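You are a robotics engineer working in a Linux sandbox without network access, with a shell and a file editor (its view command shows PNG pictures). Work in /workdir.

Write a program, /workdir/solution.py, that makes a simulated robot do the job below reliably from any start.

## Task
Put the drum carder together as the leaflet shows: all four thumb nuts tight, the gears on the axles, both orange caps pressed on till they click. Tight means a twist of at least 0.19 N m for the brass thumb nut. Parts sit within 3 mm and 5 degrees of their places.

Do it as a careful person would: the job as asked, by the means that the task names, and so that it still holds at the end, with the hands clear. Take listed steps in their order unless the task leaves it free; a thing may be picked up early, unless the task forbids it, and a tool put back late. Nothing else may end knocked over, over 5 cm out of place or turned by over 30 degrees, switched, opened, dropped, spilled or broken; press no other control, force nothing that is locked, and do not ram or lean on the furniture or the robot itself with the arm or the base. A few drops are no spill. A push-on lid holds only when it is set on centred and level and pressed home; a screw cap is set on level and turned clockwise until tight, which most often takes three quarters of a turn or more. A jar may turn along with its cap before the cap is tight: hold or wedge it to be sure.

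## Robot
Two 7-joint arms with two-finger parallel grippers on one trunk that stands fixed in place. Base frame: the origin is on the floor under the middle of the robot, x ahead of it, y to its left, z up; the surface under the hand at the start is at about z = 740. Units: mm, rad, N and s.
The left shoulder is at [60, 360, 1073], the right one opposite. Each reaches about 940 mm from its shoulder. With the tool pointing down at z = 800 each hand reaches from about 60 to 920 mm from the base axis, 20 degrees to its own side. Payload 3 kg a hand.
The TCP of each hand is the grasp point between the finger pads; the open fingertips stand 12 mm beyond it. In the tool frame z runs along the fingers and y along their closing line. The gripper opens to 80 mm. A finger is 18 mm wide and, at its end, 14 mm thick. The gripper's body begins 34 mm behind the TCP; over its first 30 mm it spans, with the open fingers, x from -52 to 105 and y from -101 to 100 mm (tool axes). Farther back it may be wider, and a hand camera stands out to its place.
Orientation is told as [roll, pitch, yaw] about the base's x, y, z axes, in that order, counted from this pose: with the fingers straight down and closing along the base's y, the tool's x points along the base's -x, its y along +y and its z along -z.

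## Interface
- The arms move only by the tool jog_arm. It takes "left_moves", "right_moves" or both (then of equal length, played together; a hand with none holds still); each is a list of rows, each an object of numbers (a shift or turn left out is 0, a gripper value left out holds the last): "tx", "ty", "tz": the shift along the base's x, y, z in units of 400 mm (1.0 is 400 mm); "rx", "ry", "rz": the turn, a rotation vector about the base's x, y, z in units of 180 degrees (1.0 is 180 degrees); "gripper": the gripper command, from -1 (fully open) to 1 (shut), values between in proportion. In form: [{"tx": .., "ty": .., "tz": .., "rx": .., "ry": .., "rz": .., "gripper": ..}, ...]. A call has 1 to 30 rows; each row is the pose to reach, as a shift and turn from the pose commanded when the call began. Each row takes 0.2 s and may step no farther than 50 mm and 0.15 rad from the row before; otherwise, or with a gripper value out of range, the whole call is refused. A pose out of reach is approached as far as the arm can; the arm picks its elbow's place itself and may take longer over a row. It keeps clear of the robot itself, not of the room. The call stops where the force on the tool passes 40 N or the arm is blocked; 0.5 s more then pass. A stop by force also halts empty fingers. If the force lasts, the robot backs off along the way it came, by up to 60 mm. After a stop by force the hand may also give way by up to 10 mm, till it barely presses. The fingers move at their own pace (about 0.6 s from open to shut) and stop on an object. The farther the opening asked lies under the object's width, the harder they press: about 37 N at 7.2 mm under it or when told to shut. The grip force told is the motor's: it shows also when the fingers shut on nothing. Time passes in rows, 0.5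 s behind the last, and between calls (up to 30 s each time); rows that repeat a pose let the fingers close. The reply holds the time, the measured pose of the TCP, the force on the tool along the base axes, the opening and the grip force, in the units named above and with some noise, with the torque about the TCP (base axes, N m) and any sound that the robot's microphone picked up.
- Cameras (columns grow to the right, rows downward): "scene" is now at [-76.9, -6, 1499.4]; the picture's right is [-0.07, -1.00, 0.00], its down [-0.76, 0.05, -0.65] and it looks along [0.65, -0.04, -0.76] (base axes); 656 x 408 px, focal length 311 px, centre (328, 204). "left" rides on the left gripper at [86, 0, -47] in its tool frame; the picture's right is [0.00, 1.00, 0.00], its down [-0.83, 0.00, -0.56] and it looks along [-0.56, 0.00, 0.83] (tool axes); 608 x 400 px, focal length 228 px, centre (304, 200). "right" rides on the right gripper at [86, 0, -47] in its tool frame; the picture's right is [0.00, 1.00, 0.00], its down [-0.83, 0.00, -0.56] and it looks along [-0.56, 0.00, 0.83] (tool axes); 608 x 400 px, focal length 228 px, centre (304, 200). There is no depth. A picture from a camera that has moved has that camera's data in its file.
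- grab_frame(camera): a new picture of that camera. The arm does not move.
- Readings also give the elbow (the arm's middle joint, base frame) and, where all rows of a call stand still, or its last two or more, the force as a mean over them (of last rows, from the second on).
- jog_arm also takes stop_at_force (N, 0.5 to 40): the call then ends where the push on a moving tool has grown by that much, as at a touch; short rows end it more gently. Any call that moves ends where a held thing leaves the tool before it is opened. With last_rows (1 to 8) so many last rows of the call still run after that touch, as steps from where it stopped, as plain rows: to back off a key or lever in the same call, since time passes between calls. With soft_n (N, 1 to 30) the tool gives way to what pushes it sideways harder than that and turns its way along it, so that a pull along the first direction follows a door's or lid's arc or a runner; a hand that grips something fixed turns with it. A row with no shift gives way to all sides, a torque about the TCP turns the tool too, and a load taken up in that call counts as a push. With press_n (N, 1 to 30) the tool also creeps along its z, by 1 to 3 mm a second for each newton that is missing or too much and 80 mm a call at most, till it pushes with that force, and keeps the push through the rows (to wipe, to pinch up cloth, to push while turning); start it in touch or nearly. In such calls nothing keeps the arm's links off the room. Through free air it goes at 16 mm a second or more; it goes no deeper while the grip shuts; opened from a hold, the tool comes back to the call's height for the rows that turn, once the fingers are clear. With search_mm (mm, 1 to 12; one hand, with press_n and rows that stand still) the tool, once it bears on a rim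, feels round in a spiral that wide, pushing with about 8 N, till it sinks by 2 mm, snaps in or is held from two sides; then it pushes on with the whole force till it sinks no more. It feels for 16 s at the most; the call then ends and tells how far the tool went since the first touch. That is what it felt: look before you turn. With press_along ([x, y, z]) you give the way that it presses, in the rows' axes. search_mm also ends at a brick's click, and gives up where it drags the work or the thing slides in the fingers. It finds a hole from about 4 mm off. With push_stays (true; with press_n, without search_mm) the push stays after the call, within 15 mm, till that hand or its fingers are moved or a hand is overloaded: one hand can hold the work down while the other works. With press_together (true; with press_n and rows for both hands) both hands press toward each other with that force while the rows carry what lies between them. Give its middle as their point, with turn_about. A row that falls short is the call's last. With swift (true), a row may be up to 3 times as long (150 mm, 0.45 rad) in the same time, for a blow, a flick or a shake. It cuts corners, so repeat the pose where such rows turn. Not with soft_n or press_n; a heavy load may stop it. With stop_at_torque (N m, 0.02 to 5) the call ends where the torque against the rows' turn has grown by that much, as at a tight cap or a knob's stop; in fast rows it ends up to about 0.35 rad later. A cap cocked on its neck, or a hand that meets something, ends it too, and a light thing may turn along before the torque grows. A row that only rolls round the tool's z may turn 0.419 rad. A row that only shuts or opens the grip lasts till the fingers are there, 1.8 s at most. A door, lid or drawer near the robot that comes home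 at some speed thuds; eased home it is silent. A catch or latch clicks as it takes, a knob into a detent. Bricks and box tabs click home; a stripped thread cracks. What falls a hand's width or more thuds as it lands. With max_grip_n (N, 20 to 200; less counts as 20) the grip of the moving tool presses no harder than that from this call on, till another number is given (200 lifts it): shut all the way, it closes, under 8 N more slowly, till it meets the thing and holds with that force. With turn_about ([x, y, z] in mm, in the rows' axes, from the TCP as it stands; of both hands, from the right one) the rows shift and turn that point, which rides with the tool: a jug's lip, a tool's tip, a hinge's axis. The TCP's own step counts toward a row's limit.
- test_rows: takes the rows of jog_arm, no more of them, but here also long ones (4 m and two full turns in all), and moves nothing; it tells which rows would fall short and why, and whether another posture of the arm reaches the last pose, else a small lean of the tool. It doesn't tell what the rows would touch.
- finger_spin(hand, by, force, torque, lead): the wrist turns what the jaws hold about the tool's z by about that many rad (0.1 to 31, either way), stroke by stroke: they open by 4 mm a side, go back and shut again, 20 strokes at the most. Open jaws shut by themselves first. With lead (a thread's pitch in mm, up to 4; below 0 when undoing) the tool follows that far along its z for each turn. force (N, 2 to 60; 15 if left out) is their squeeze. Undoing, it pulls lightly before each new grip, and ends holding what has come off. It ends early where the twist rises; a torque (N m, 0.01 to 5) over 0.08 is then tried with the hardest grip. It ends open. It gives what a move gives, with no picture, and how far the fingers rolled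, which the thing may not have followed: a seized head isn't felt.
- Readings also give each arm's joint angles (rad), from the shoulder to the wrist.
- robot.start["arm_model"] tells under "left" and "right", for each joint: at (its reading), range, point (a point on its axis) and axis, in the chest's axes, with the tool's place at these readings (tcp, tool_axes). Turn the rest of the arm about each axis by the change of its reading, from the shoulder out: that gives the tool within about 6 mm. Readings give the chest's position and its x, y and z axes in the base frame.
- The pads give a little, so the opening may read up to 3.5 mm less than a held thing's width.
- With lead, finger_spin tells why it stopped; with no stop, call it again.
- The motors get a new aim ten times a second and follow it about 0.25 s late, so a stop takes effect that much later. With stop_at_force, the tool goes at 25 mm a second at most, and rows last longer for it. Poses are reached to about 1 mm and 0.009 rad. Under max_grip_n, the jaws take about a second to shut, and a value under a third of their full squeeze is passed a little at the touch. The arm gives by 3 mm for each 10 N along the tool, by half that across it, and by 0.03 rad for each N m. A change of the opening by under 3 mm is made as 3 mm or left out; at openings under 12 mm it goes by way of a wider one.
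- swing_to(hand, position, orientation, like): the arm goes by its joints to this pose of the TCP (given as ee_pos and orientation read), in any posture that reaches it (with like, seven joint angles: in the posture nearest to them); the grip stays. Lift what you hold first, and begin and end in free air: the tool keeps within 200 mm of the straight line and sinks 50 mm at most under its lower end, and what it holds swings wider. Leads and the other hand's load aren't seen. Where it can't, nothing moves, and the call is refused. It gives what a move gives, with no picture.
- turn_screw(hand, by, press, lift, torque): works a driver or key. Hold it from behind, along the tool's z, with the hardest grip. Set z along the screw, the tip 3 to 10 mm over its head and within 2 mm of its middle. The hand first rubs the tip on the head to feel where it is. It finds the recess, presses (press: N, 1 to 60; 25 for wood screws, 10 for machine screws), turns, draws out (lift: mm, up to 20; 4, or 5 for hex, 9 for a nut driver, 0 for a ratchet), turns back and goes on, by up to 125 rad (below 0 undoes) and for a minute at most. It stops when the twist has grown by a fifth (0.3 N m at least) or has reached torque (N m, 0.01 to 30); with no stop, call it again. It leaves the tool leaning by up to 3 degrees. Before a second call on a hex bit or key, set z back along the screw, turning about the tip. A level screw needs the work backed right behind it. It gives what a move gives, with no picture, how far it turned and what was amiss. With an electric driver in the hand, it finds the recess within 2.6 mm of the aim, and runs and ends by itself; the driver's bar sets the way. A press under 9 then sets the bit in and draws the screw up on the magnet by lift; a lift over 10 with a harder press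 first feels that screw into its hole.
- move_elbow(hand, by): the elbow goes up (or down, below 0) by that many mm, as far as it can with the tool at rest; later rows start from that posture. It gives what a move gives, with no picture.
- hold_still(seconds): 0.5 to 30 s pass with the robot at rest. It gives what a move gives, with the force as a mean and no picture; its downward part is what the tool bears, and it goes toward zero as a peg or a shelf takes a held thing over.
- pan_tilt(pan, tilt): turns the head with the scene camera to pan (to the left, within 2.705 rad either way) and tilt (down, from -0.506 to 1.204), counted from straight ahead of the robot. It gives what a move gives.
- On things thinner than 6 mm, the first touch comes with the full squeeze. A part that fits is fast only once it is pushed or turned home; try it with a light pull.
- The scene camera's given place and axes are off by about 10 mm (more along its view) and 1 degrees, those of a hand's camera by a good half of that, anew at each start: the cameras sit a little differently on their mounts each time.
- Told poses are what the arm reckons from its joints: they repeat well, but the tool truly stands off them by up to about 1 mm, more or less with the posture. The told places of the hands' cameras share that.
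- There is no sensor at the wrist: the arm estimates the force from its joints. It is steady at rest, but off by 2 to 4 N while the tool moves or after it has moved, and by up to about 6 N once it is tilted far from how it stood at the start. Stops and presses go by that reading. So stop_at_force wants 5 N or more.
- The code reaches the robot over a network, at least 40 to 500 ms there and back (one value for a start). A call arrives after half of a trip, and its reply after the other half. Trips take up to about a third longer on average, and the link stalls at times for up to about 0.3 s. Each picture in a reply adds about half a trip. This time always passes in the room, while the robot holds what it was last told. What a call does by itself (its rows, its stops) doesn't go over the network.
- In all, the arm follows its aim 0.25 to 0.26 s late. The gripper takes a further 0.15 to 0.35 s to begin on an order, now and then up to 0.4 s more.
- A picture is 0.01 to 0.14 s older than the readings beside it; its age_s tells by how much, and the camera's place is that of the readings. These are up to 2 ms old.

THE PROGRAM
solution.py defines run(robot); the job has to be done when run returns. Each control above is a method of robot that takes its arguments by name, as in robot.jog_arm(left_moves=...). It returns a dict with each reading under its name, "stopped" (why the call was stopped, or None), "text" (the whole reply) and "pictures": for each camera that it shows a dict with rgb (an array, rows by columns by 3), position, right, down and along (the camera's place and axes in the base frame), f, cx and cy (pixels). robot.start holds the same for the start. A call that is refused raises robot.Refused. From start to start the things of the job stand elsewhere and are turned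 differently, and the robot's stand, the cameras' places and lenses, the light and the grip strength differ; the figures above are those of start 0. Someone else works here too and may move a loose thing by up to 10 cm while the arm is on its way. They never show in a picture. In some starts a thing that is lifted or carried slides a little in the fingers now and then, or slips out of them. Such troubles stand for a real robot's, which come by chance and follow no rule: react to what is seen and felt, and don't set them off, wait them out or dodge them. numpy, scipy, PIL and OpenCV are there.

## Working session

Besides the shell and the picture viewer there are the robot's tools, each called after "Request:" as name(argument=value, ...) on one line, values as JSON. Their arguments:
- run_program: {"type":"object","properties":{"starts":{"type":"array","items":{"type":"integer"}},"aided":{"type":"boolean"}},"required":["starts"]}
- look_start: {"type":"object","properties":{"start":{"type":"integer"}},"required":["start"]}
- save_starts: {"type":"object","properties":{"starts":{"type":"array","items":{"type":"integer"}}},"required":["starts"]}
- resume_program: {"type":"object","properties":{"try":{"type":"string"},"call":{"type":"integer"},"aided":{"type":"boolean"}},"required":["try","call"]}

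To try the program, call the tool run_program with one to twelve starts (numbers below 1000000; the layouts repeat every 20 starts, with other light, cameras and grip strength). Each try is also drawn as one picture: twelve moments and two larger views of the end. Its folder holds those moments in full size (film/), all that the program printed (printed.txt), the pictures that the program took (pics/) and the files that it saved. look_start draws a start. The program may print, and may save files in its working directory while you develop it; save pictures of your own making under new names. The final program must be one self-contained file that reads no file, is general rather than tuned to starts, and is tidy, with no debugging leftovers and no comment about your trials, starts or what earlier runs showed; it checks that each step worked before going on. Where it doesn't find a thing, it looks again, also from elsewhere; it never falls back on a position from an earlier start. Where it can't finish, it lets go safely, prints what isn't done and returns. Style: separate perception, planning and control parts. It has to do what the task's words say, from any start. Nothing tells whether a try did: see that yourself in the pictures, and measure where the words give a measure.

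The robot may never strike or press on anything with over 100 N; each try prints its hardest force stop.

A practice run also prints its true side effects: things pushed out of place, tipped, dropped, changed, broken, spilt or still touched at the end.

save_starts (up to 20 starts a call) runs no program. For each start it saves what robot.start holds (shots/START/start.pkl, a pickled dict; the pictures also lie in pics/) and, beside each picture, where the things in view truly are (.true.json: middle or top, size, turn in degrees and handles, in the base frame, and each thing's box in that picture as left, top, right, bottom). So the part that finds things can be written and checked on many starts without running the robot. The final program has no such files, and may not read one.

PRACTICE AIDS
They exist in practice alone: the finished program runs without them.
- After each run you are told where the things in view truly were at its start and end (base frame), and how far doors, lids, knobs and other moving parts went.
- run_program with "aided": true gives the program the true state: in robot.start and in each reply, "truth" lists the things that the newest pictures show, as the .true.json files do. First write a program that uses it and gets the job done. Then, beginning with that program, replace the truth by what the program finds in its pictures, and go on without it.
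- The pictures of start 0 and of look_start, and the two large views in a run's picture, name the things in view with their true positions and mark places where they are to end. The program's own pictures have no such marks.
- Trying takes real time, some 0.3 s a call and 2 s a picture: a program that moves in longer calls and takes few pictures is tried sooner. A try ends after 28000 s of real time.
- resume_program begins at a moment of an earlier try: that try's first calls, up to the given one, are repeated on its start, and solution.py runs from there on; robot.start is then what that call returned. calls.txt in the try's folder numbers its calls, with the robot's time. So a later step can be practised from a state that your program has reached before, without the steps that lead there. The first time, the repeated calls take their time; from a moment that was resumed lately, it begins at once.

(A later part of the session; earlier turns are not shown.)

```bash
cd /workdir; cat dev/exp_ctl.py; cat dev/m1.txt; cat dev/mk.sh; cat dev/last.sh
```

```text
import pickle, os, time
np.set_printoptions(precision=2,suppress=True,linewidth=170)
TOOL_DOWN = np.diag([-1.0, 1.0, -1.0])
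CAM0=pose((86,0,-47),nearest_rotation(np.array([[0,1,0],[-.8271,0,-.562],[-.562,0,.8271]]).T))
K0=pose((640,-160,0))@turn(EZ,-108)
def show(T): return f"{np.round(T[:3,3],2)} zyx {np.round(Rotation.from_matrix(T[:3,:3]).as_euler('ZYX',degrees=True),2)}"
def tw(A,B):
    t=twist_between(A,B); return np.r_[t[:3],np.degrees(t[3:])]
def down(p,yaw,pitch=0): return pose(p)@turn(EZ,yaw)@turn(EY,pitch)@pose(rotation=TOOL_DOWN)
class Rig:
    def __init__(s,robot):
        s.r=robot; s.last=robot.start; s.cmd={h:s.tool(h) for h in ('left','right')}; s.cams={h:Camera() for h in s.cmd}; s.views=[]; s.held={}
        s.cams['right'].error=np.array([1.7184,1.1249,5.3036,-.0033,.0100,.0001]); s.cams['left'].error=np.array([2.1546,.2045,-6.7932,-.0102,-.0026,.0041])
    def tool(s,h): return pose(s.last[h+'_ee_pos'],Rotation.from_euler('xyz',s.last[h+'_orientation']).as_matrix()@TOOL_DOWN)
    def force(s,h): return np.array(s.last[h+'_force'])
    def rows(s,h,path,step,rstep):
        out=[];cur=s.cmd[h]
        for T in path:
            t=twist_between(cur,T); n=int(max(1,np.ceil(np.linalg.norm(t[:3])/step),np.ceil(np.linalg.norm(t[3:])/rstep)))
            out+=[twisted(cur,t*(i+1)/n) for i in range(n)]; cur=T
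        return out
    def go(s,h,*path,step=40,rstep=.14,width=None,say=False,rest=1,**kw):
        P=s.rows(h,path,step,rstep); P+=[P[-1]]*rest
        for i in range(0,len(P),30):
            rows=[]
            for T in P[i:i+30]:
                t=twist_between(s.cmd[h],T); row=dict(zip(('tx','ty','tz','rx','ry','rz'),map(float,np.r_[t[:3]/400,t[3:]/np.pi])))
                if width is not None: row['gripper']=1-width/40
                rows.append(row)
            s.last=s.r.jog_arm(**{h+'_moves':rows},**kw); s.cmd[h]=T
            if s.last['stopped'] or 'press_n' in kw or 'soft_n' in kw or gap(T,s.tool(h))[0]>8: s.cmd[h]=s.tool(h)
            if s.last['stopped']: break
        if say: s.tell(h,path[-1])
        return s.last['stopped']
    def tell(s,h,T=None):
        r=s.last; print(f"t={r['time']} {h} err",tw(T,s.tool(h)) if T is not None else show(s.tool(h)),'F',r[h+'_force'],'M',r[h+'_torque'],'w',r[h+'_width'],r[h+'_grasp_force'],r['stopped'] or '',{k:v for k,v in r.items() if not any(x in k for x in ('_ee_pos','orientation','_force','_torque','_width','joint','elbow','chest','head','text','time','pictures','stopped','truth','mean force'))})
    def settle(s,h,T,n=3,say=True):
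        for _ in range(n):
            e=twist_between(s.tool(h),T)
            if say: print('   settle',tw(T,s.tool(h)))
            if np.linalg.norm(e[:3])<.2 and np.linalg.norm(e[3:])<.002: break
            s.go(h,twisted(s.cmd[h],e))
        if say: print('   settled',tw(T,s.tool(h)))
    def grip(s,h,w,**kw):
        s.go(h,s.cmd[h],width=w,**kw); s.tell(h)
    def look(s,h):
        p=s.r.grab_frame(camera=h)['pictures'][h]; v=View(p,s.cams[h],s.tool(h),s.last[h+'_width']); v.name=f'{len(s.views)}{h[0]}'; s.views.append(v); v.carried=[(SH[s.held[h][0]],v.tool@s.held[h][1])] if s.held.get(h) else []
        pickle.dump(dict(p=p,tool=v.tool,width=v.width,err=v.camera.error,hand=h),open(f'v{len(s.views)-1:03d}.pkl','wb'))
        return v

def kk(u,v,z,yaw=0): return K0@shift(u,v,z)@turn(EZ,yaw)
FLAT=(5,5,.25,.1,.1,3)
wall=wall_shape
SH=dict(base=base_shape(),wall0=wall_shape(),wall1=wall_shape(),rail0=rail_shape(),rail1=rail_shape(),guard=guard_shape(),brush=brush_shape(),chute=chute_shape(),
  large=drum_shape(40.1,'red'),small=drum_shape(14.1,'blue'),white=gear_shape(44.8,'white'),black=gear_shape(23.6,'black',crank=True),cap0=cap_shape(),cap1=cap_shape(),
  nut0=nut_shape(),nut1=nut_shape(),nut2=nut_shape(),nut3=nut_shape())
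P0=dict(base=kk(-17.8,-0.2,766.5),wall0=kk(-303.4,-8,781,90),wall1=kk(-257.4,-8,781,90),rail0=kk(-212.3,-8,761,90),rail1=kk(-172.2,-8,761,90),guard=kk(-222,-199,759),brush=kk(-154.2,-199,759),
  chute=kk(-298,-198.4,747),large=kk(194.7,36,796.5),small=kk(224.3,-148.2,777),white=kk(34.3,-198.5,799.3),black=kk(134.1,-198.8,799.2),cap0=kk(-250.8,-124.8,755.7),cap1=kk(-200.9,-125,755.7),
  nut0=shift(494,-218,754),nut1=shift(419,170,747),nut2=shift(422,87,748),nut3=shift(396,17,748))
def top(x,y,z,yaw=0,pitch=0): return down((x,y,z),yaw,pitch)
PARK=dict(left=down((420,450,1050),0),right=down((420,-450,1050),0))
SHOULDER=dict(left=np.array([60,360,1073.]),right=np.array([60,-360,1073.]))
def stretch(h,T):
    q=apply(inverse(T),SHOULDER[h]); return np.hypot(np.hypot(q[0],q[1])-88,q[2]+210.4)
def pull(h,T):
    while stretch(h,T)>680: T=moved(T,unit((SHOULDER[h]-T[:3,3])*[1,1,0])*3)
    return T
class Job(Rig):
    def __init__(s,robot):
        Rig.__init__(s,robot); s.P=dict(P0); s.seat={}
        f='/workdir/dev/state_%.1f.pkl'%s.last['time']
        if s.last['time']>0: s.__dict__.update(pickle.load(open(f,'rb')))
    def save(s,tag):
        pickle.dump({k:getattr(s,k) for k in ('cmd','P','seat','held')},open('/workdir/dev/state_%.1f.pkl'%s.last['time'],'wb')); print('== saved',tag,'at',s.last['time'])
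    def others(s,*ex): return [(SH[k],s.P[k]) for k in s.P if k not in ex and k not in [v[0] for v in s.held.values() if v]]
    def setbase(s,B):
        s.P['base']=B
        for k,S in s.seat.items(): s.P[k]=B@S
    def clear(s,T,w,*ex):
        hs=hand_shape(w); back=inverse(T); out=[]
        for k in s.P:
            if k not in ex: out.append((round(float(hs.distance(apply(back@s.P[k],SH[k].points)).min()),1),k))
        out.append((round(float(apply(T,hs.points)[:,2].min()-747),1),'board'))
        return sorted(out)[:3]
    def high(s,h,T,z=960,**kw):
        c=s.cmd[h]; z=max(z,T[2,3]); path=[]
        if c[2,3]<z: path.append(pull(h,moved(c,[0,0,z-c[2,3]])))
        a=heading(-c[:3,0]); b=heading(-T[:3,0]); lo=-215 if h=='left' else -120
        a=(a-lo)%360+lo; b=(b-lo)%360+lo
        U=pull(h,moved(T,[0,0,z-T[2,3]]))
        if abs(a-b)>150:
            A=path[-1] if path else c; path.append(down((A[:3,3]+U[:3,3])/2,(a+b)/2))
        s.go(h,*path,U,T,**kw)
        if gap(s.tool(h),T)[0]>5: print('short once'); s.go(h,T,**kw)
        if gap(s.tool(h),T)[0]>5: print('SHORT',s.last[h+'_joint angles'],s.last['text'][-600:]); raise SystemExit
    def refit(s,h,k,poses,slack=FLAT):
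        V=[]
        for T in poses: s.go(h,pull(h,T)); V.append(s.look(h))
        f=fit_edges(SH[k],s.P[k],V,s.others(k),slack=slack,axes=s.P[k][:3,:3]); print('  fit',k,tw(s.P[k],f.pose),round(f.score,2),f.count,f.spread)
        s.P[k]=f.pose
        if k=='base': s.setbase(f.pose)
        elif k in s.seat: s.seat[k]=inverse(s.P['base'])@f.pose; print('  seat',k,show(s.seat[k]))
    def inhand(s,h,slack=(2,.05,2,.05,2,.05)):
        k,H=s.held[h]; v=s.look(h); f=fit_edges(SH[k],v.tool@H,[v],slack=slack,axes=v.tool[:3,:3]); N=inverse(v.tool)@f.pose
        print('  inhand',k,tw(H,N),round(f.score,2),f.count,f.spread); return N
    def pick(s,h,k,G,w,slack=FLAT,lift=150,hs=(2,.05,2,.05,2,.05),side=0):
        T=s.P[k]@G@shift(0,side,0); print('PICK',k,h,s.clear(T,w,k),round(stretch(h,T)))
        s.high(h,moved(T,[0,0,80]),width=w)
        s.refit(h,k,[moved(T,[-45,0,80]),moved(T,[-10,45 if h=='left' else -45,80]),moved(T,[0,0,45])],slack)
        T=s.P[k]@G@shift(0,side,0); s.go(h,moved(T,[0,0,15]),step=15); s.go(h,T,step=5,stop_at_force=10); print('  at',tw(T,s.tool(h))); s.grip(h,0)
        H=inverse(s.tool(h))@s.P[k]; t=twist_between(inverse(G),H); N=twisted(inverse(G),t*[1,0,1,0,1,0]); print('  grasp err',tw(inverse(G),H)); assert s.last[h+'_width']>5
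        s.held[h]=(k,N); s.go(h,moved(T,[0,0,30]),step=8); s.go(h,moved(T,[0,0,lift])); s.tell(h)
        s.inhand(h,hs)
    def where(s,h): return inverse(s.P['base'])@s.tool(h)@s.held[h][1]
    def arrive(s,h,at,z0,z1):
        """at(z): tool pose; walks in while cancelling lateral error"""
        s.go(h,at(z0),step=15)
        for z in np.linspace(z0,z1,3)[1:]:
            T=at(z); W=T@s.held[h][1]
            now=s.tool(h); N=pose(W[:3,3],now[:3,:3]@s.held[h][1][:3,:3])@inverse(s.held[h][1])
            s.go(h,pose(N[:3,3],s.cmd[h][:3,:3]),step=2,rest=0)
        print('  arrived',show(s.where(h)))
    def rep(s,h,tag): print('  ',tag,show(s.where(h)),s.force(h),s.last[h+'_torque'],round(s.last['time'],1),str(s.last['stopped'])[20:110])
    def put(s,h,k,S,entry,w,way=EZ,short=0,hover=115,look='base',force=6,press=10,lookat=None):
        H=s.held[h][1]; at=lambda z: s.P['base']@moved(S,way*z)@inverse(H)
        print('PUT',k,s.clear(at(short),w,k),s.clear(at(hover),w,k),round(stretch(h,at(0))))
        T=at(hover); s.high(h,T)
        s.refit(h,look,[moved(T,[-45,0,25]),moved(T,[-10,45 if h=='left' else -45,25]),T],slack=FLAT if look=='base' else (2,2,1,1,.01,1))
        if look!='base': S=s.seat[look]@shift(0,S[1,3],0); S[:3,:3]=np.eye(3)
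        s.inhand(h); s.arrive(h,at,entry+8,entry+2)
        depth=lambda:(s.where(h)[:3,3]-S[:3,3])@way
        for n in range(4):
            st=s.go(h,moved(s.cmd[h],s.P['base'][:3,:3]@way*((short or -3)-depth())),step=3,stop_at_force=force); s.rep(h,'descend')
            if depth()<short+3.5: break
            s.go(h,s.cmd[h],rest=2,press_n=press,search_mm=3,press_along=list(-s.P['base'][:3,:3]@way)); s.rep(h,'search')
            if depth()<short+3.5: break
        else: raise SystemExit
        return S
    def let(s,h,k,S,w,back=None):
        s.grip(h,w); s.held[h]=None; s.seat[k]=S; s.setbase(s.P['base'])
        c=s.cmd[h]; s.go(h,moved(c,[0,0,30] if back is None else back),step=10); s.go(h,moved(s.cmd[h],[0,0,30]))
        T=moved(s.cmd[h],[0,0,max(0,900-s.cmd[h][2,3])]); s.refit(h,k,[T,moved(T,[-45,0,20])],slack=(1,1,1,1,1,1)); s.seat[k]=S; s.setbase(s.P['base']); s.save(k)
    def park(s,h): s.high(h,PARK[h],z=1000,width=80)
def run(robot):
    g=Job(robot)
    h='right'; g.cmd[h]=g.tool(h)
    for i in range(4):
        g.last=robot.finger_spin(hand=h,by=31.0,lead=1.0,torque=0.3); g.cmd[h]=g.tool(h); g.rep(h,'spin'); print(g.last['text'][g.last['text'].index('head pan'):],g.last['right_width'],g.last['stopped'],g.last['right_joint angles'])
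        if g.last['stopped']: break
        g.go(h,moved(g.cmd[h],[0,0,-1.5]))
    g.let(h,'nut0',shift(-76,-34,93),40)
    g.refit(h,'base',[moved(g.cmd[h],[0,0,30])])
    g.park(h); h='left'
    k='black'; S=shift(18,-59,56.5); g.pick(h,k,top(0,-2,5,-90,45),62,slack=(3,3,1.5,1,3,1)); S=g.put(h,k,S,49,58,way=-EY,hover=66,look='large'); g.let(h,k,S,58,back=g.cmd[h][:3,2]*-40)
    g.park(h); h='right'
    k='white'; S=shift(-51,-59,56.5); g.pick(h,k,top(4,0,37,180),30,slack=(3,3,1.5,1,.01,1)); S=g.put(h,k,S,49,20,way=-EY,hover=66,look='small'); g.let(h,k,S,20)
    k='cap1'; S=shift(-51,-85.5,56.5); g.pick(h,k,top(0,-4,6.5,-90,20),34,slack=(3,3,.3,.1,.01,3))
    H=g.held[h][1]; at=lambda z: g.P['base']@moved(S,-EY*z)@inverse(H)
    T=at(30); g.high(h,T); g.refit(h,'small',[moved(T,[-45,0,25]),moved(T,[-10,-45,25]),T],slack=(2,2,1,1,.01,1))
    S=shift(*(g.seat['small']@shift(0,-85.5,0))[:3,3]); g.inhand(h); g.arrive(h,at,22,16); g.save('cap hover')
    g.go(h,at(-2),step=2,stop_at_force=6); g.rep(h,'touch')
    for i in range(8):
        g.go(h,moved(g.cmd[h],g.P['base'][:3,1]*2)); g.rep(h,'push'); print(g.last.get('sound'),g.last['text'][g.last['text'].index('head pan')+32:])
    g.grip(h,34)
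cat /workdir/dev/src/[a-c]_*.py /workdir/dev/exp_ctl.py - > /workdir/solution.py
cut -c1-${W:-210} $(ls -d /workdir/runs/*/ | tail -1)printed.txt
```

```bash
cd /workdir; cat dev/tools.py; cat dev/cal0.py; cat dev/base.py; cat dev/off.py; head -c 3500 truths.txt; ls shots shots/0 shots/0/pics; ls pics
```

```text
import glob,json,pickle,os,sys
SRC=sorted(glob.glob('/workdir/dev/src/*.py'))
exec(compile(''.join(open(f).read() for f in SRC),'all','exec'),globals())
np.set_printoptions(precision=2,suppress=True,linewidth=170)
CAM0=pose((86,0,-47),nearest_rotation(np.array([[0,1,0],[-.8271,0,-.562],[-.562,0,.8271]]).T))
def old_views(run,herun='runs/005_start0'):
    he=pickle.load(open(herun+'/he.pkl','rb')); cams={}
    for c in ('left','right'): cams[c]=Camera(); cams[c].error=he[c,6]
    V={}
    for f in sorted(glob.glob(run+'/pics/*.png')):
        n,c=os.path.basename(f)[:-4].split('_')
        if c=='scene' or n=='000': continue
        d=json.load(open(f[:-4]+'.json')); d['rgb']=cv2.imread(f)[:,:,::-1].copy()
        v=View(d,cams[c]); v.tool=v.told@inverse(CAM0); v.name=f'{n}{c[0]}'; V[int(n)]=v
    return V
def overlay(v,items,sc=3,pad=14,others=(),crop=True,size=None,flip=True):
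    pts=[]
    for shape,T in items:
        rows=shape.edges(apply(inverse(T),v.eye)); P=apply(T,rows[:,:3]); k=v.shows(P+0.6*rows[:,6:9]@T[:3,:3].T,list(others)+[i for i in items if i[1] is not T]); pts.append(v.project(P[k])[0])
    a=np.vstack(pts) if pts else np.zeros((0,2))
    lo,hi=(np.maximum(a.min(0)-pad,0).astype(int),np.minimum(a.max(0)+pad,v.size).astype(int)) if crop and len(a) else (np.zeros(2,int),v.size)
    im=v.rgb[lo[1]:hi[1],lo[0]:hi[0]]
    if size: sc=min(size[0]/im.shape[1],size[1]/im.shape[0])
    im=cv2.resize(im,None,fx=sc,fy=sc,interpolation=cv2.INTER_CUBIC); im=(255*(im/255.)**0.8).astype(np.uint8)
    for k,p in enumerate(pts):
        for q in (p-lo+.5)*sc-.5: cv2.circle(im,tuple(np.round(q*8).astype(int)),int(8*min(1.2,0.4*sc)),[(0,255,255),(255,0,255),(255,255,0),(0,255,0)][k%4],-1,cv2.LINE_AA,3)
    if flip: im=im[::-1,::-1].copy()
    cv2.putText(im,str(getattr(v,'name','')),(3,12),0,.45,(255,255,0),1)
    return im
def sheet(ims,cols,out='/workdir/pics/a.png'):
    h=max(i.shape[0] for i in ims); w=max(i.shape[1] for i in ims); rows=(len(ims)+cols-1)//cols
    S=np.zeros((rows*h,cols*w,3),np.uint8)
    for k,i in enumerate(ims): S[k//cols*h:k//cols*h+i.shape[0],k%cols*w:k%cols*w+i.shape[1]]=i
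    cv2.imwrite(out,S[:,:,::-1])
def show(T):
    return f"{np.round(T[:3,3],2)} zyx {np.round(Rotation.from_matrix(T[:3,:3]).as_euler('ZYX',degrees=True),2)}"
def fit_dims(make,D,items,others=()):
    """items: list of (T, views). Gauss-Newton over poses and dimensions."""
    D=dict(D); keys=list(D); Ts=[T for T,_ in items]
    for it,reach in enumerate((4,3,2,2,2,2)):
        sh=make(D); J=[];r=[];w=[]
        for n,(_,views) in enumerate(items):
            T=Ts[n]=fit_edges(sh,Ts[n],views,others,reaches=(reach,)).pose
            for v in views:
                s=EdgeSearch(v,sh,T,others,reach)
                if not len(s.local): continue
                away,wt,ch=s.misfit(T,max(.7,reach*.35)); eye=apply(inverse(T),v.eye); Jd=np.zeros((len(away),len(keys)))
                from scipy.spatial import cKDTree
                for k,key in enumerate(keys):
                    e=make({**D,key:D[key]+0.01}).edges(eye)[:,:3]; d,i=cKDTree(e).query(s.local); dl=np.where((d<0.03)[:,None],e[i]-s.local,0)/0.01
                    Jd[:,k]=((dl@T[:3,:3].T)*ch[:,:3]).sum(1)
                Jp=np.zeros((len(away),6*len(items))); Jp[:,6*n:6*n+6]=ch
                J.append(np.hstack([Jd,Jp])); r.append(away); w.append(wt)
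        J=np.vstack(J);r=np.concatenate(r);w=np.concatenate(w)
        H=(J*w[:,None]).T@J+np.diag(np.r_[np.ones(len(keys))*.5,np.tile([.01,.01,.01,100,100,100],len(items))]); x=np.linalg.solve(H,(J*w[:,None]).T@r)
        for k,key in enumerate(keys): D[key]+=x[k]
        Ts=[twisted(T,x[len(keys)+6*n:][:6]) for n,T in enumerate(Ts)]
    sd=np.sqrt(np.diag(np.linalg.inv(H)))
    print('  '.join(f'{k}={D[k]:.2f}({sd[i]:.2f})' for i,k in enumerate(keys)),'score %.2f'%(w.mean()/.8))
    return D,Ts
K0=pose((640,-160,0))@turn(EZ,-108)
def exp_views(run):
    V=[]
    for f in sorted(glob.glob(run+'/v*.pkl')):
        d=pickle.load(open(f,'rb')); c=Camera(); c.error=d['err']; v=View(d['p'],c,d['tool'],d['width']); v.name=f"{len(V)}{d['hand'][0]}"; V.append(v)
    return V
import sys; sys.path.insert(0,'dev')
from off import *
run=sys.argv[1]
V=[load(f) for f in sorted(glob.glob(run+'/pics/*.png')) if 'scene' not in f]
sift=cv2.SIFT_create(contrastThreshold=0.02,enable_precise_upscale=True)
for v in V:
    g=cv2.cvtColor(v['rgb'],cv2.COLOR_RGB2GRAY)
    m=np.full(g.shape,255,np.uint8); m[270:,:230]=0; m[270:,380:]=0
    k,v['d']=sift.detectAndCompute(g,m); v['k']=np.array([q.pt for q in k])+0.5
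bf=cv2.BFMatcher()
res={}
for cam in ('right','left'):
    W=[v for v in V if v['cam']==cam]
    M=[]
    for i in range(len(W)):
        for j in range(i):
            a,b=W[i],W[j]
            if np.linalg.norm(a['p']-b['p'])<30: continue
            mm=[m for m,n in bf.knnMatch(a['d'],b['d'],k=2) if m.distance<0.7*n.distance]
            if len(mm)<5: continue
            M.append((a,b,a['k'][[m.queryIdx for m in mm]],b['k'][[m.trainIdx for m in mm]]))
    def r(he,M):
        out=[]
        for a,b,ka,kb in M:
            pa,da=ray(a,he,ka); pb,db=ray(b,he,kb); t=pb-pa; t/=np.linalg.norm(t)
            na=np.cross(t,da); nb=np.cross(t,db)
            e=(na*db).sum(1)/np.sqrt((na**2).sum(1)+(nb**2).sum(1))*a['f']
            out.append(e)
        return out
    for n in (6,8):
        he=np.zeros(n)
        for th in (8,3,1.5):
            e=r(he,M); M2=[(a,b,ka[abs(x)<th],kb[abs(x)<th]) for (a,b,ka,kb),x in zip(M,e)]
            s=least_squares(lambda h:np.concatenate(r(h,M2)),he,loss='soft_l1',f_scale=0.3,x_scale=[1,1,1,.005,.005,.005,.005,.005][:n]); he=s.x
        e=np.concatenate(r(he,M2)); cov=np.linalg.inv(s.jac.T@s.jac)*0.3**2
        print(cam,n,len(e),np.round(he,4),'med',np.median(abs(e)),np.round(np.sqrt(np.diag(cov)),4))
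        res[cam,n]=he
pickle.dump(res,open(run+'/he.pkl','wb'))
import numpy as np, time
from scipy.spatial.transform import Rotation as Rot
R0=np.diag([-1.,1.,-1.])
def tool_R(rpy): return Rot.from_euler('xyz',rpy).as_matrix()@R0
def rpy_of(R): return Rot.from_matrix(R@R0.T).as_euler('xyz')
def Rz(d): return Rot.from_euler('z',d,degrees=True).as_matrix()
def Ry(d): return Rot.from_euler('y',d,degrees=True).as_matrix()
def Rx(d): return Rot.from_euler('x',d,degrees=True).as_matrix()
class B:
    def __init__(s,robot): s.r=robot; s.last=robot.start
    def pose(s,h): return np.array(s.last[h+'_ee_pos'],float), tool_R(s.last[h+'_orientation'])
    def move(s,h,p,R,grip=None,step=45,**kw):
        for _ in range(3):
            p0,Ra=s.pose(h); d=np.array(p,float)-p0; rv=Rot.from_matrix(R@Ra.T).as_rotvec()
            n=int(max(1,np.ceil(np.linalg.norm(d)/step),np.ceil(np.linalg.norm(rv)/0.14)))
            rows=[]
            for i in range(1,min(n,28)+1):
                t=i/n; row=dict(zip(('tx','ty','tz'),map(float,d*t/400))); row.update(zip(('rx','ry','rz'),map(float,rv*t/np.pi)))
                if grip is not None: row['gripper']=grip
                rows.append(row)
            rows.append(rows[-1])
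            t0=time.time()
            s.last=s.r.jog_arm(**{h+'_moves':rows},**kw)
            print('move',h,np.round(p),'->',s.last[h+'_ee_pos'],s.last['stopped'],list(s.last.get('pictures',{})),round(time.time()-t0,1))
            if n<=28: break
        return s.last
def look_pose(cam,target,yaw_hint=None,flip=False):
    a=np.array(target,float)-np.array(cam,float); a/=np.linalg.norm(a)
    r=np.cross([0,0,1.],a) if yaw_hint is None else Rz(yaw_hint)@np.array([0,1.,0])
    r-=a*(r@a); r/=np.linalg.norm(r)
    d=np.cross(a,r)
    C=np.array([[0,1,0],[-.8271,0,-.562],[-.562,0,.8271]]).T
    R=np.stack([r,d,a],1)@C.T
    return np.array(cam,float)-R@np.array([86,0,-47.]),R
import json,glob,cv2,numpy as np,os,pickle
from scipy.spatial.transform import Rotation as Rot
from scipy.optimize import least_squares
def load(f):
    d=json.load(open(f[:-4]+'.json')); d['rgb']=cv2.imread(f)[:,:,::-1].copy()
    R=np.array([d['right'],d['down'],d['along']]).T; u,s,vt=np.linalg.svd(R); d['R']=u@vt; d['p']=np.array(d['position'],float)
    d['name']=os.path.basename(f)[:-4]; d['cam']=d['name'].split('_')[1]
    return d
def corr(v,he):
    return v['p']+v['R']@he[:3], v['R']@Rot.from_rotvec(he[3:6]).as_matrix()
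def proj(v,he,X):
    p,R=corr(v,he); c=(np.asarray(X,float)-p)@R
    xy=c[...,:2]/c[...,2:]
    if len(he)>6:
        xy=xy*(1+he[6]+he[7]*(xy**2).sum(-1,keepdims=True))
    return xy*v['f']+[v['cx'],v['cy']]
def ray(v,he,uv):
    p,R=corr(v,he); xy=(np.asarray(uv,float)-[v['cx'],v['cy']])/v['f']
    if len(he)>6:
        x0=xy
        for _ in range(5): xy=x0/(1+he[6]+he[7]*(xy**2).sum(-1,keepdims=True))
    d=np.concatenate([xy,np.ones(xy.shape[:-1]+(1,))],-1)@R.T
    return p,d/np.linalg.norm(d,axis=-1,keepdims=True)
KR=Rot.from_euler('z',-108,degrees=True).as_matrix()
class Run:
    def __init__(s,run,O,he=None):
        s.dir=run; s.O=np.array(O,float); h=he or pickle.load(open(run+'/he.pkl','rb'))
        s.he={c:(h[c,6] if (c,6) in h else h.get(c)) for c in ('left','right')}; s.c={}
    def v(s,n):
        if n not in s.c: s.c[n]=load([f for f in glob.glob(f'{s.dir}/pics/{n:03d}_*.png') if 'scene' not in f][0])
        return s.c[n]
    def ids(s): return sorted({int(os.path.basename(f)[:3]) for f in glob.glob(f'{s.dir}/pics/*.png') if 'scene' not in f})
    def proj(s,n,X):
        v=s.v(n); return proj(v,s.he[v['cam']],np.asarray(X,float)@KR.T+s.O)
    def campos(s,n):
        v=s.v(n); return (corr(v,s.he[v['cam']])[0]-s.O)@KR
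    def ray(s,n,uv):
        v=s.v(n); p,d=ray(v,s.he[v['cam']],uv); return (p-s.O)@KR,d@KR
    def ortho(s,n,axis,val,r1,r2,sc=4,grid=10):
        # axis: fixed axis; r1 horizontal range, r2 vertical range
        a=np.arange(r1[0],r1[1],1/sc)+.5/sc; b=np.arange(r2[1],r2[0],-1/sc)-.5/sc
        A,B=np.meshgrid(a,b); C=np.full_like(A,val)
        X=np.stack({'z':(A,B,C),'v':(A,C,B),'u':(C,A,B)}[axis],-1)
        uv=(s.proj(n,X)-.5).astype(np.float32)
        im=cv2.remap(s.v(n)['rgb'],uv[...,0],uv[...,1],cv2.INTER_CUBIC)
        im=(255*(im/255.)**0.75).astype(np.uint8)
        o=im.copy()
        if grid:
            for x in np.arange(np.ceil(r1[0]/grid)*grid,r1[1],grid):
                c=int((x-r1[0])*sc); cv2.line(o,(c,0),(c,im.shape[0]),(0,255,255),1)
            for y in np.arange(np.ceil(r2[0]/grid)*grid,r2[1],grid):
                c=int((r2[1]-y)*sc); cv2.line(o,(0,c),(im.shape[1],c),(0,255,255),1)
            im=cv2.addWeighted(im,.75,o,.25,0)
            st=grid*(1 if grid*sc>35 else 2)
            for x in np.arange(np.ceil(r1[0]/st)*st,r1[1],st): cv2.putText(im,str(int(x)),(int((x-r1[0])*sc)+1,im.shape[0]-3),0,.36,(0,0,255),1)
            for y in np.arange(np.ceil(r2[0]/st)*st,r2[1],st): cv2.putText(im,str(int(y)),(1,int((r2[1]-y)*sc)-2),0,.36,(0,0,255),1)
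        cv2.putText(im,f'{n} {axis}={val} cam {np.round(s.campos(n))}',(30,12),0,.4,(255,0,255),1)
        return im
def sheet(ims,cols,out='pics/a.png'):
    h=max(i.shape[0] for i in ims); w=max(i.shape[1] for i in ims); rows=(len(ims)+cols-1)//cols
    S=np.zeros((rows*h,cols*w,3),np.uint8)
    for k,i in enumerate(ims): S[k//cols*h:k//cols*h+i.shape[0],k%cols*w:k%cols*w+i.shape[1]]=i
    cv2.imwrite(out,S[:,:,::-1])
== 0 [645.3, 235.0, 997.5] [630.6, -243.8, 1032.1] [-0.068, 0.862] [0.0, 0.1, 1073.1] [311, 228, 228]
    black crank gear [395.0, -222.0, 787.0] [44.0, 68.0, 66.0] -108.0 90 
    brass thumb nut [396.0, 17.0, 748.0] [26.0, 26.0, 14.0] -128.0 11 
    brass thumb nut [419.0, 170.0, 747.0] [26.0, 26.0, 14.0] 180.0 0 
    brass thumb nut [422.0, 87.0, 748.0] [26.0, 26.0, 14.0] -174.0 13 
    brass thumb nut [494.0, -218.0, 754.0] [26.0, 26.0, 14.0] -161.0 0 
    carder feed chute [541.0, 177.0, 769.0] [58.0, 50.0, 44.0] -108.0 0 
    carder side wall [712.0, 88.0, 781.0] [176.0, 14.0, 62.0] -18.0 0 
    carder side wall [727.0, 132.0, 781.0] [176.0, 14.0, 62.0] -18.0 0 
    green bearing rail [686.0, 8.0, 761.0] [176.0, 14.0, 14.0] -18.0 0 
    green bearing rail [698.0, 46.0, 761.0] [176.0, 14.0, 14.0] -18.0 0 
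    large carding drum [589.0, -349.0, 797.0] [93.0, 93.0, 133.0] -108.0 90 
    large white gear [440.0, -131.0, 799.0] [90.0, 90.0, 36.0] -108.0 90 
    orange axle cap [599.0, 118.0, 755.0] [18.0, 18.0, 17.0] -108.0 90 
    packer brush bar [500.0, 52.0, 759.0] [21.0, 88.0, 10.0] -108.0 0 
    red drum guard [516.0, 104.0, 759.0] [35.0, 88.0, 10.0] -108.0 0 
    small carding drum [405.0, -320.0, 777.0] [41.0, 41.0, 133.0] -108.0 90 
== 1 [431.0, 295.9, 1054.5] [666.4, -182.0, 1064.4] [-0.033, 0.852] [-0.0, -0.1, 1072.8] [282, 228, 228]
    black crank gear [395.0, -122.0, 787.0] [44.0, 68.0, 66.0] -108.0 90 
    brass thumb nut [409.0, 244.0, 747.0] [26.0, 26.0, 14.0] 87.0 0 
    brass thumb nut [417.0, 87.0, 754.0] [26.0, 26.0, 14.0] 40.0 0 
    brass thumb nut [495.0, -44.0, 754.0] [26.0, 26.0, 14.0] 19.0 0 
    brass thumb nut [500.0, 3.0, 754.0] [26.0, 26.0, 14.0] -57.0 0 
    carder feed chute [541.0, 277.0, 769.0] [58.0, 50.0, 44.0] -108.0 0 
    carder side wall [712.0, 188.0, 781.0] [176.0, 14.0, 62.0] -18.0 0 
    carder side wall [727.0, 232.0, 781.0] [176.0, 14.0, 62.0] -18.0 0 
    green bearing rail [686.0, 107.0, 761.0] [176.0, 14.0, 14.0] -18.0 0 
    green bearing rail [698.0, 145.0, 761.0] [176.0, 14.0, 14.0] -18.0 0 
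    large carding drum [589.0, -249.0, 797.0] [93.0, 93.0, 133.0] -108.0 90 
    large white gear [440.0, -31.0, 799.0] [90.0, 90.0, 36.0] -108.0 90 
    orange axle cap [599.0, 218.0, 755.0] [18.0, 18.0, 17.0] -108.0 90 
    packer brush bar [500.0, 152.0, 759.0] [21.0, 88.0, 10.0] -108.0 0 
    red drum guard [517.0, 204.0, 759.0] [35.0, 88.0, 10.0] -108.0 0 
    small carding drum [405.0, -220.0, 777.0] [41.0, 41.0, 133.0] -108.0 90 
== 2 [516.1, 182.2, 1069.8] [498.6, -169.1, 991.2] [-0.187, 0.915] [0.1, -0.0, 1072.9] [320, 228, 228]
    black crank gear [345.0, -172.0, 787.0] [44.0, 68.0, 66.0] -108.0 90 
    brass thumb nut [354.0, 82.0, 748.0] [26.0, 26.0, 14.0] 178.0 13 
    brass thumb nut [384.0, 11.0, 754.0] [26.0, 26.0, 14.0] -108.0 0 
    brass thumb nut [443.0, 1.0, 754.0] [26.0, 26.0, 14.0] -120.0 0 
    brass thumb nut [469.0, 234.0, 754.0] [26.0, 26.0, 14.0] -139.0 0 
    carder feed chute [368.0, 192.0, 762.0] [58.0, 50.0, 44.0] 59.0 0 
    carder side wall [662.0, 138.0, 781.0] [176.0, 14.0, 62.0] -18.0 0 
    carder side wall [677.0, 182.0, 781.0] [176.0, 14.0, 62.0] -18.0 0 
    green bearing rail [636.0, 58.0, 761.0] [176.0, 14.0, 14.0] -18.0 0 
    green bearing rail [648.0, 96.0, 761.0] [176.0, 14.0, 14.0] -18.0 0 
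    large carding drum [539.0, -299.0, 797.0] [93.0, 93.0, 133.0] -108.0 90 
    large white gear [390.0, -81.0, 799.0] [90.0, 90.0, 36.0] -108.0 90 
    orange shots:
0
1
10
11
12
13
14
15
16
17
18
19
2
3
4
5
6
7
8
9

shots/0:
pics
start.pkl

shots/0/pics:
000_left.json
000_left.png
000_left.true.json
000_right.json
000_right.png
000_right.true.json
000_scene.json
000_scene.png
000_scene.true.json
a.png
all.png
b.png
```

View /workdir/start0/pics/000_scene.png

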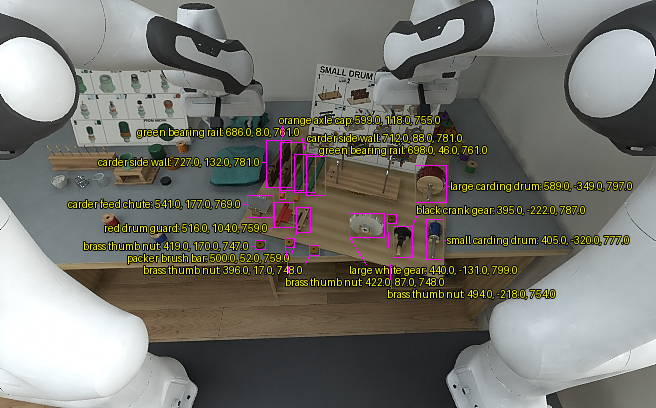

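```bash
cd /workdir; ls runs/020_start0 runs/020_start0/pics runs/004_start16/pics runs/005_start0/pics runs/006_start0/pics; cut -c1-220 runs/020_start0/printed.txt | head -60; tail -20 runs/020_start0/calls.txt | cut -c1-200
```

```text
runs/004_start16/pics:
000_left.json
000_left.png
000_right.json
000_right.png
000_scene.json
000_scene.png
003_right.json
003_right.png
006_right.json
006_right.png
008_right.json
008_right.png
010_right.json
010_right.png
012_right.json
012_right.png
015_right.json
015_right.png
017_right.json
017_right.png
019_right.json
019_right.png
021_right.json
021_right.png
024_right.json
024_right.png

runs/005_start0/pics:
000_left.json
000_left.png
000_right.json
000_right.png
000_scene.json
000_scene.png
003_right.json
003_right.png
006_right.json
006_right.png
008_right.json
008_right.png
011_right.json
011_right.png
013_right.json
013_right.png
016_right.json
016_right.png
018_right.json
018_right.png
021_right.json
021_right.png
023_right.json
023_right.png
026_right.json
026_right.png
028_right.json
028_right.png
031_right.json
031_right.png
033_right.json
033_right.png
036_right.json
036_right.png
038_right.json
038_right.png
041_right.json
041_right.png
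043_right.json
043_right.png
046_right.json
046_right.png
048_right.json
048_right.png
051_right.json
051_right.png
055_left.json
055_left.png
057_left.json
057_left.png
060_left.json
060_left.png
062_left.json
062_left.png
065_left.json
065_left.png
067_left.json
067_left.png
070_left.json
070_left.png
072_left.json
072_left.png
075_left.json
075_left.png
077_left.json
077_left.png
079_left.json
079_left.png
082_left.json
082_left.png
085_left.json
085_left.png
087_left.json
087_left.png
089_left.json
089_left.png
092_left.json
092_left.png
094_left.json
094_left.png
096_left.json
096_left.png
099_left.json
099_left.png
101_left.json
101_left.png
104_left.json
104_left.png
106_left.json
106_left.png
108_left.json
108_left.png
111_left.json
111_left.png

runs/006_start0/pics:
000_left.json
000_left.png
000_right.json
000_right.png
000_scene.json
000_scene.png
003_right.json
003_right.png
006_right.json
006_right.png
008_right.json
008_right.png
010_right.json
010_right.png
013_right.json
013_right.png
016_right.json
016_right.png
018_right.json
018_right.png
020_right.json
020_right.png
027_right.json
027_right.png
030_right.json
030_right.png
034_right.json
034_right.png
038_right.json
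038_right.png
041_right.json
041_right.png
042_left.json
042_left.png
046_left.json
046_left.png
050_left.json
050_left.png
054_left.json
054_left.png

runs/020_start0:
calls.txt
film
film.png
pics
printed.txt
solution.py
v000.pkl
v001.pkl
v002.pkl
v003.pkl
v004.pkl
v005.pkl
v006.pkl

runs/020_start0/pics:
390_right.json
390_right.png
392_right.json
392_right.png
394_right.json
394_right.png
398_left.json
398_left.png
400_left.json
400_left.png
402_left.json
402_left.png
408_left.json
408_left.png
   spin [-75.39 -35.54  96.75] zyx [26.24 -0.88 -0.45] [-0.1 -1.1  0.1] [0.17, -0.06, 0.01] 631.9 
head pan, tilt: [-0.068, 0.862]
fingers rolled: 17.977
strokes: 7 38.8 None [0.803, 0.585, -0.353, 1.813, 0.246, 0.799, 2.073]
   spin [-75.58 -35.83  95.05] zyx [166.67   0.66  -0.2 ] [-1.3  0.  -1.3] [-0.01, -0.18, -0.04] 670.4 st rose to the torque asked for
head pan, tilt: [-0.068, 0.862]
fingers rolled: 3.77
strokes: 4
stopped: the twist at the wrist rose to the torque asked for 38.8 the twist at the wrist rose to the torque asked for [0.374, 0.557, 0.119, 1.822, -0.106, 0.775, -0.155]
t=671.5 right err [635.1 -61.  871.1] zyx [-139.49   -0.52 -179.43] F [-1.3, 0.0, -1.3] M [-0.01, -0.18, -0.04] w 38.8 0.0  {}
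  fit nut0 [-0.96  0.8   0.51  0.57 -0.39  0.  ] 0.9 114 [0.31 0.26 0.48 0.77 0.77 1.  ]
  seat nut0 [-76.46 -35.16  93.51] zyx [-0.    0.66  0.19]
== saved nut0 at 677.1
  fit base [-0.87  1.16 -0.12  0.02 -0.02  0.33] 0.81 139 [0.15 0.16 0.19 0.08 0.08 0.11]
PICK black left [(4.5, 'white'), (42.4, 'board'), (124.1, 'large')] 521
  fit black [-0.46 -0.57 -0.76 -3.47  1.17 -0.14] 0.84 362 [0.1  0.06 0.31 0.18 0.34 0.22]
  at [-0.64  0.05 -0.23  0.27  0.21 -0.12]
t=700.3 left err [ 406.6 -225.7  803.3] zyx [-14.82 -44.58 175.13] F [-0.7, -0.7, 0.8] M [0.19, -0.2, 0.07] w 42.8 37.1  {}
  grasp err [ 0.57 -0.13  0.34 -0.06  0.29 -0.21]
t=703.6 left err [ 406.1 -225.6  953.6] zyx [-14.82 -44.92 174.9 ] F [-0.8, 0.7, -1.8] M [-0.01, -0.27, -0.03] w 42.8 37.2  {}
  inhand black [ 0.09  0.04  0.04  0.   -0.03 -0.01] 0.62 82 [0.38 0.05 0.23 0.05 0.2  0.05]
PUT black [(6.4, 'rail1'), (6.4, 'wall0'), (12.5, 'small')] [(-8.3, 'white'), (31.4, 'small'), (33.5, 'large')] 542
short once
SHORT [0.616, 0.607, 0.178, 1.929, -1.848, 0.368, -1.011] 848, 0.368, -1.011]
left_elbow: [253.0, 204.9, 1286.0]
right_ee_pos: [419.4, -449.4, 1050.2]
right_orientation: [0.002, -0.004, -0.003]
right_force: [-0.6, -0.3, -0.6]
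right_torque: [0.13, -0.19, -0.03]
right_width: 80.0
right_grasp_force: 0.0
right_joint angles: [-0.049, -0.538, -0.19, 2.649, -0.11, 1.023, -0.152]
right_elbow: [-33.0, -371.2, 1385.8]
left joints allow a turn about the tool's z of: [2.793, -3.665]
chest position: [-0.4, 0.5, 1073.1]
chest axes: [[1.0, 0.0, 0.0004], [0.0, 1.0, -0.0004], [-0.0004, 0.0004, 1.0]]
head pan, tilt: [-0.068, 0.862]
stops so far: 1, the hardest at 40 N
338 677.1 s jog_arm
339 677.4 s grab_frame
340 678.8 s jog_arm
341 679.0 s grab_frame
342 683.0 s jog_arm
343 689.8 s jog_arm
344 691.2 s jog_arm
345 691.5 s grab_frame
346 692.9 s jog_arm
347 693.2 s grab_frame
348 694.7 s jog_arm
349 694.9 s grab_frame
350 696.7 s jog_arm
351 698.2 s jog_arm
352 700.3 s jog_arm
353 702.0 s jog_arm
354 703.6 s jog_arm
355 703.9 s grab_frame
356 706.9 s jog_arm
357 708.0 s jog_arm
```

```bash
cd /workdir; cat > /tmp/s1.py <<'E'
import cv2,glob,numpy as np
fs=sorted(glob.glob('runs/005_start0/pics/*.png'))
sel=[f for f in fs if any(x in f for x in ('003_','008_','016_','026_','036_','055_','065_','077_','089_'))]
ims=[cv2.imread(f)[::-1,::-1] for f in sel]
S=np.vstack([np.hstack(ims[i:i+3]) for i in (0,3,6)])
cv2.imwrite('pics/a.png',S)
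E
python3 /tmp/s1.py; grep -E "==|nut|chute" truths.txt | cut -c1-100 | awk '{printf "%s\n",$0}' | sed 's/brass thumb nut//; s/\[26.0, 26.0, 14.0\]//; s/carder feed chute/CH/; s/\[58.0, 50.0, 44.0\]//' | tr -s ' ' | paste - - - - - - | cut -c1-290
```

```text
== 0 [645.3, 235.0, 997.5] [630.6, -243.8, 1032.1] [-0.068, 0.862] [0.0, 0.1, 1073.1] [311, 228, 228	 [396.0, 17.0, 748.0] -128.0 11 	 [419.0, 170.0, 747.0] 180.0 0 	 [422.0, 87.0, 748.0] -174.0 13 	 [494.0, -218.0, 754.0] -161.0 0 	 CH [541.0, 177.0, 769.0] -108.0 0 
== 1 [431.0, 295.9, 1054.5] [666.4, -182.0, 1064.4] [-0.033, 0.852] [-0.0, -0.1, 1072.8] [282, 228, 	 [409.0, 244.0, 747.0] 87.0 0 	 [417.0, 87.0, 754.0] 40.0 0 	 [495.0, -44.0, 754.0] 19.0 0 	 [500.0, 3.0, 754.0] -57.0 0 	 CH [541.0, 277.0, 769.0] -108.0 0 
== 2 [516.1, 182.2, 1069.8] [498.6, -169.1, 991.2] [-0.187, 0.915] [0.1, -0.0, 1072.9] [320, 228, 22	 [354.0, 82.0, 748.0] 178.0 13 	 [384.0, 11.0, 754.0] -108.0 0 	 [443.0, 1.0, 754.0] -120.0 0 	 [469.0, 234.0, 754.0] -139.0 0 	 CH [368.0, 192.0, 762.0] 59.0 0 
== 3 [484.5, 379.7, 1016.6] [568.5, -39.2, 1039.0] [0.115, 0.869] [-0.1, 0.0, 1073.2] [281, 228, 228	 [441.0, 310.0, 754.0] -179.0 0 	 [445.0, 192.0, 754.0] -70.0 0 	 [470.0, -19.0, 754.0] 81.0 0 	 [487.0, 143.0, 754.0] -108.0 0 	 CH [541.0, 377.0, 769.0] -108.0 0 
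== 4 [521.7, 297.6, 1075.8] [544.7, -140.5, 1045.0] [-0.003, 0.908] [-0.1, 0.1, 1072.9] [328, 228, 2	 [353.0, 172.0, 752.0] -47.0 50 	 [369.0, 218.0, 751.0] 39.0 44 	 [433.0, -26.0, 754.0] -86.0 0 	 [507.0, 319.0, 754.0] -126.0 0 	 CH [382.0, 332.0, 765.0] 106.0 9 
== 5 [651.5, 195.8, 1012.9] [612.0, -259.1, 1085.3] [-0.005, 0.895] [-0.0, 0.1, 1072.8] [250, 228, 2	 [355.0, 17.0, 754.0] 173.0 0 	 [439.0, -175.0, 754.0] 176.0 0 	 [458.0, -18.0, 754.0] 109.0 0 	 [506.0, 222.0, 754.0] 70.0 0 	 CH [377.0, 176.0, 767.0] -89.0 10 
== 6 [514.7, 214.5, 1086.0] [481.3, -211.4, 1002.2] [0.012, 0.859] [-0.0, 0.0, 1073.0] [256, 228, 22	 [463.0, 259.0, 747.0] -94.0 0 	 [471.0, 199.0, 747.0] -161.0 0 	 [531.0, -100.0, 754.0] -106.0 0 	 [553.0, -29.0, 754.0] -58.0 0 	 CH [591.0, 277.0, 769.0] -108.0 0 
== 7 [508.1, 196.4, 1013.4] [615.1, -261.3, 1012.8] [-0.014, 0.876] [-0.0, -0.1, 1073.1] [258, 228, 	 [405.0, 86.0, 748.0] 96.0 12 	 [408.0, 193.0, 747.0] -141.0 0 	 [461.0, 18.0, 754.0] -72.0 0 	 [495.0, -198.0, 754.0] -157.0 0 	 CH [541.0, 227.0, 769.0] -108.0 0 
== 8 [580.4, 141.0, 1076.0] [479.9, -327.7, 1003.1] [-0.166, 0.902] [-0.0, 0.1, 1073.0] [252, 228, 2	 [369.0, 75.0, 750.0] 107.0 37 	 [383.0, -42.0, 754.0] 153.0 0 	 [401.0, 12.0, 754.0] -108.0 0 	 [428.0, -157.0, 754.0] -88.0 0 	 CH [369.0, 141.0, 762.0] -64.0 0 
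== 9 [650.8, 219.4, 1029.7] [525.9, -263.7, 1070.2] [-0.08, 0.862] [0.1, 0.1, 1072.9] [272, 228, 228	 [399.0, 61.0, 751.0] -1.0 41 	 [407.0, 12.0, 754.0] 163.0 0 	 [422.0, 127.0, 751.0] 104.0 44 	 [501.0, -140.0, 754.0] -176.0 0 	 CH [433.0, 257.0, 757.0] 128.0 52 
== 10 [549.8, 304.2, 1069.2] [619.3, -145.1, 1014.7] [-0.045, 0.899] [-0.1, 0.1, 1073.0] [312, 228, 	 [344.0, 67.0, 754.0] -167.0 0 	 [350.0, 147.0, 747.0] -99.0 0 	 [369.0, 57.0, 754.0] 1.0 0 	 [418.0, -112.0, 754.0] -13.0 0 	 CH [373.0, 223.0, 766.0] -96.0 10 
== 11 [452.6, 278.4, 1077.1] [552.9, -148.6, 1009.2] [-0.026, 0.866] [0.0, 0.2, 1072.9] [321, 228, 2	 [415.0, 268.0, 747.0] -122.0 0 	 [424.0, 320.0, 747.0] 15.0 0 	 [471.0, 100.0, 754.0] -73.0 0 	 [502.0, -21.0, 754.0] -37.0 0 	 CH [541.0, 327.0, 769.0] -108.0 0 
== 12 [541.5, 254.3, 1059.1] [648.9, -187.7, 1050.9] [0.033, 0.909] [-0.2, -0.1, 1072.8] [326, 228, 	 [374.0, 135.0, 754.0] 74.0 0 	 [389.0, 209.0, 754.0] 164.0 0 	 [437.0, 38.0, 754.0] -64.0 0 	 [437.0, 97.0, 754.0] 177.0 0 	 CH [491.0, 277.0, 769.0] -108.0 0 
== 13 [575.0, 298.1, 1059.9] [613.7, -268.0, 1005.0] [-0.066, 0.867] [0.1, 0.1, 1073.1] [282, 228, 2	 [449.0, 88.0, 754.0] -166.0 0 	 [489.0, 209.0, 754.0] 156.0 0 	 [536.0, 270.0, 754.0] -95.0 0 	 [556.0, -55.0, 754.0] -34.0 0 	 CH [472.0, 290.0, 757.0] 159.0 52 
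== 14 [519.5, 180.5, 999.0] [552.0, -241.4, 1070.2] [-0.168, 0.864] [-0.1, 0.1, 1073.1] [278, 228, 2	 [444.0, -52.0, 754.0] -1.0 0 	 [451.0, 12.0, 754.0] -108.0 0 	 [488.0, -115.0, 754.0] 121.0 0 	 [504.0, -5.0, 754.0] -108.0 0 	 CH [468.0, 185.0, 769.0] 144.0 0 
== 15 [532.1, 285.9, 1036.8] [519.9, -160.6, 1069.5] [-0.106, 0.925] [-0.0, -0.1, 1072.9] [260, 228,	 [345.0, 181.0, 747.0] 2.0 0 	 [354.0, 103.0, 754.0] 172.0 0 	 [381.0, 270.0, 747.0] 113.0 0 	 [434.0, -134.0, 754.0] 137.0 0 	 CH [491.0, 277.0, 769.0] -108.0 0 
== 16 [506.2, 249.5, 1096.5] [576.8, -319.4, 1029.2] [-0.042, 0.899] [0.1, -0.0, 1073.0] [328, 228, 	 [351.0, 66.0, 750.0] 99.0 38 	 [372.0, -1.0, 754.0] -164.0 0 	 [415.0, -174.0, 754.0] -51.0 0 	 [438.0, -93.0, 754.0] -121.0 0 	 CH [445.0, 229.0, 769.0] 169.0 0 
== 17 [594.5, 236.3, 990.8] [629.7, -243.7, 1053.0] [-0.058, 0.838] [0.1, 0.0, 1073.1] [322, 228, 22	 [446.0, 53.0, 750.0] 60.0 38 	 [480.0, 37.0, 754.0] -157.0 0 	 [500.0, -186.0, 754.0] 66.0 0 	 [538.0, -12.0, 754.0] 29.0 0 	 CH [473.0, 241.0, 762.0] 102.0 0 
== 18 [589.7, 184.4, 1031.8] [587.7, -262.0, 1084.8] [-0.23, 0.857] [-0.1, 0.0, 1073.1] [306, 228, 2	 [420.0, 86.0, 748.0] -71.0 11 	 [483.0, -158.0, 754.0] 120.0 0 	 [488.0, -27.0, 754.0] -16.0 0 	 [493.0, -106.0, 754.0] -113.0 0 	 CH [480.0, 182.0, 769.0] -2.0 0 
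== 19 [532.6, 341.6, 1002.6] [408.0, -42.5, 1090.4] [0.117, 0.901] [0.2, -0.1, 1072.9] [330, 228, 22	 [348.0, 104.0, 754.0] -174.0 0 	 [364.0, 309.0, 747.0] 174.0 0 	 [414.0, 103.0, 754.0] 20.0 0 	 [448.0, -6.0, 754.0] -167.0 0 	 CH [491.0, 327.0, 769.0] -108.0 0 
```

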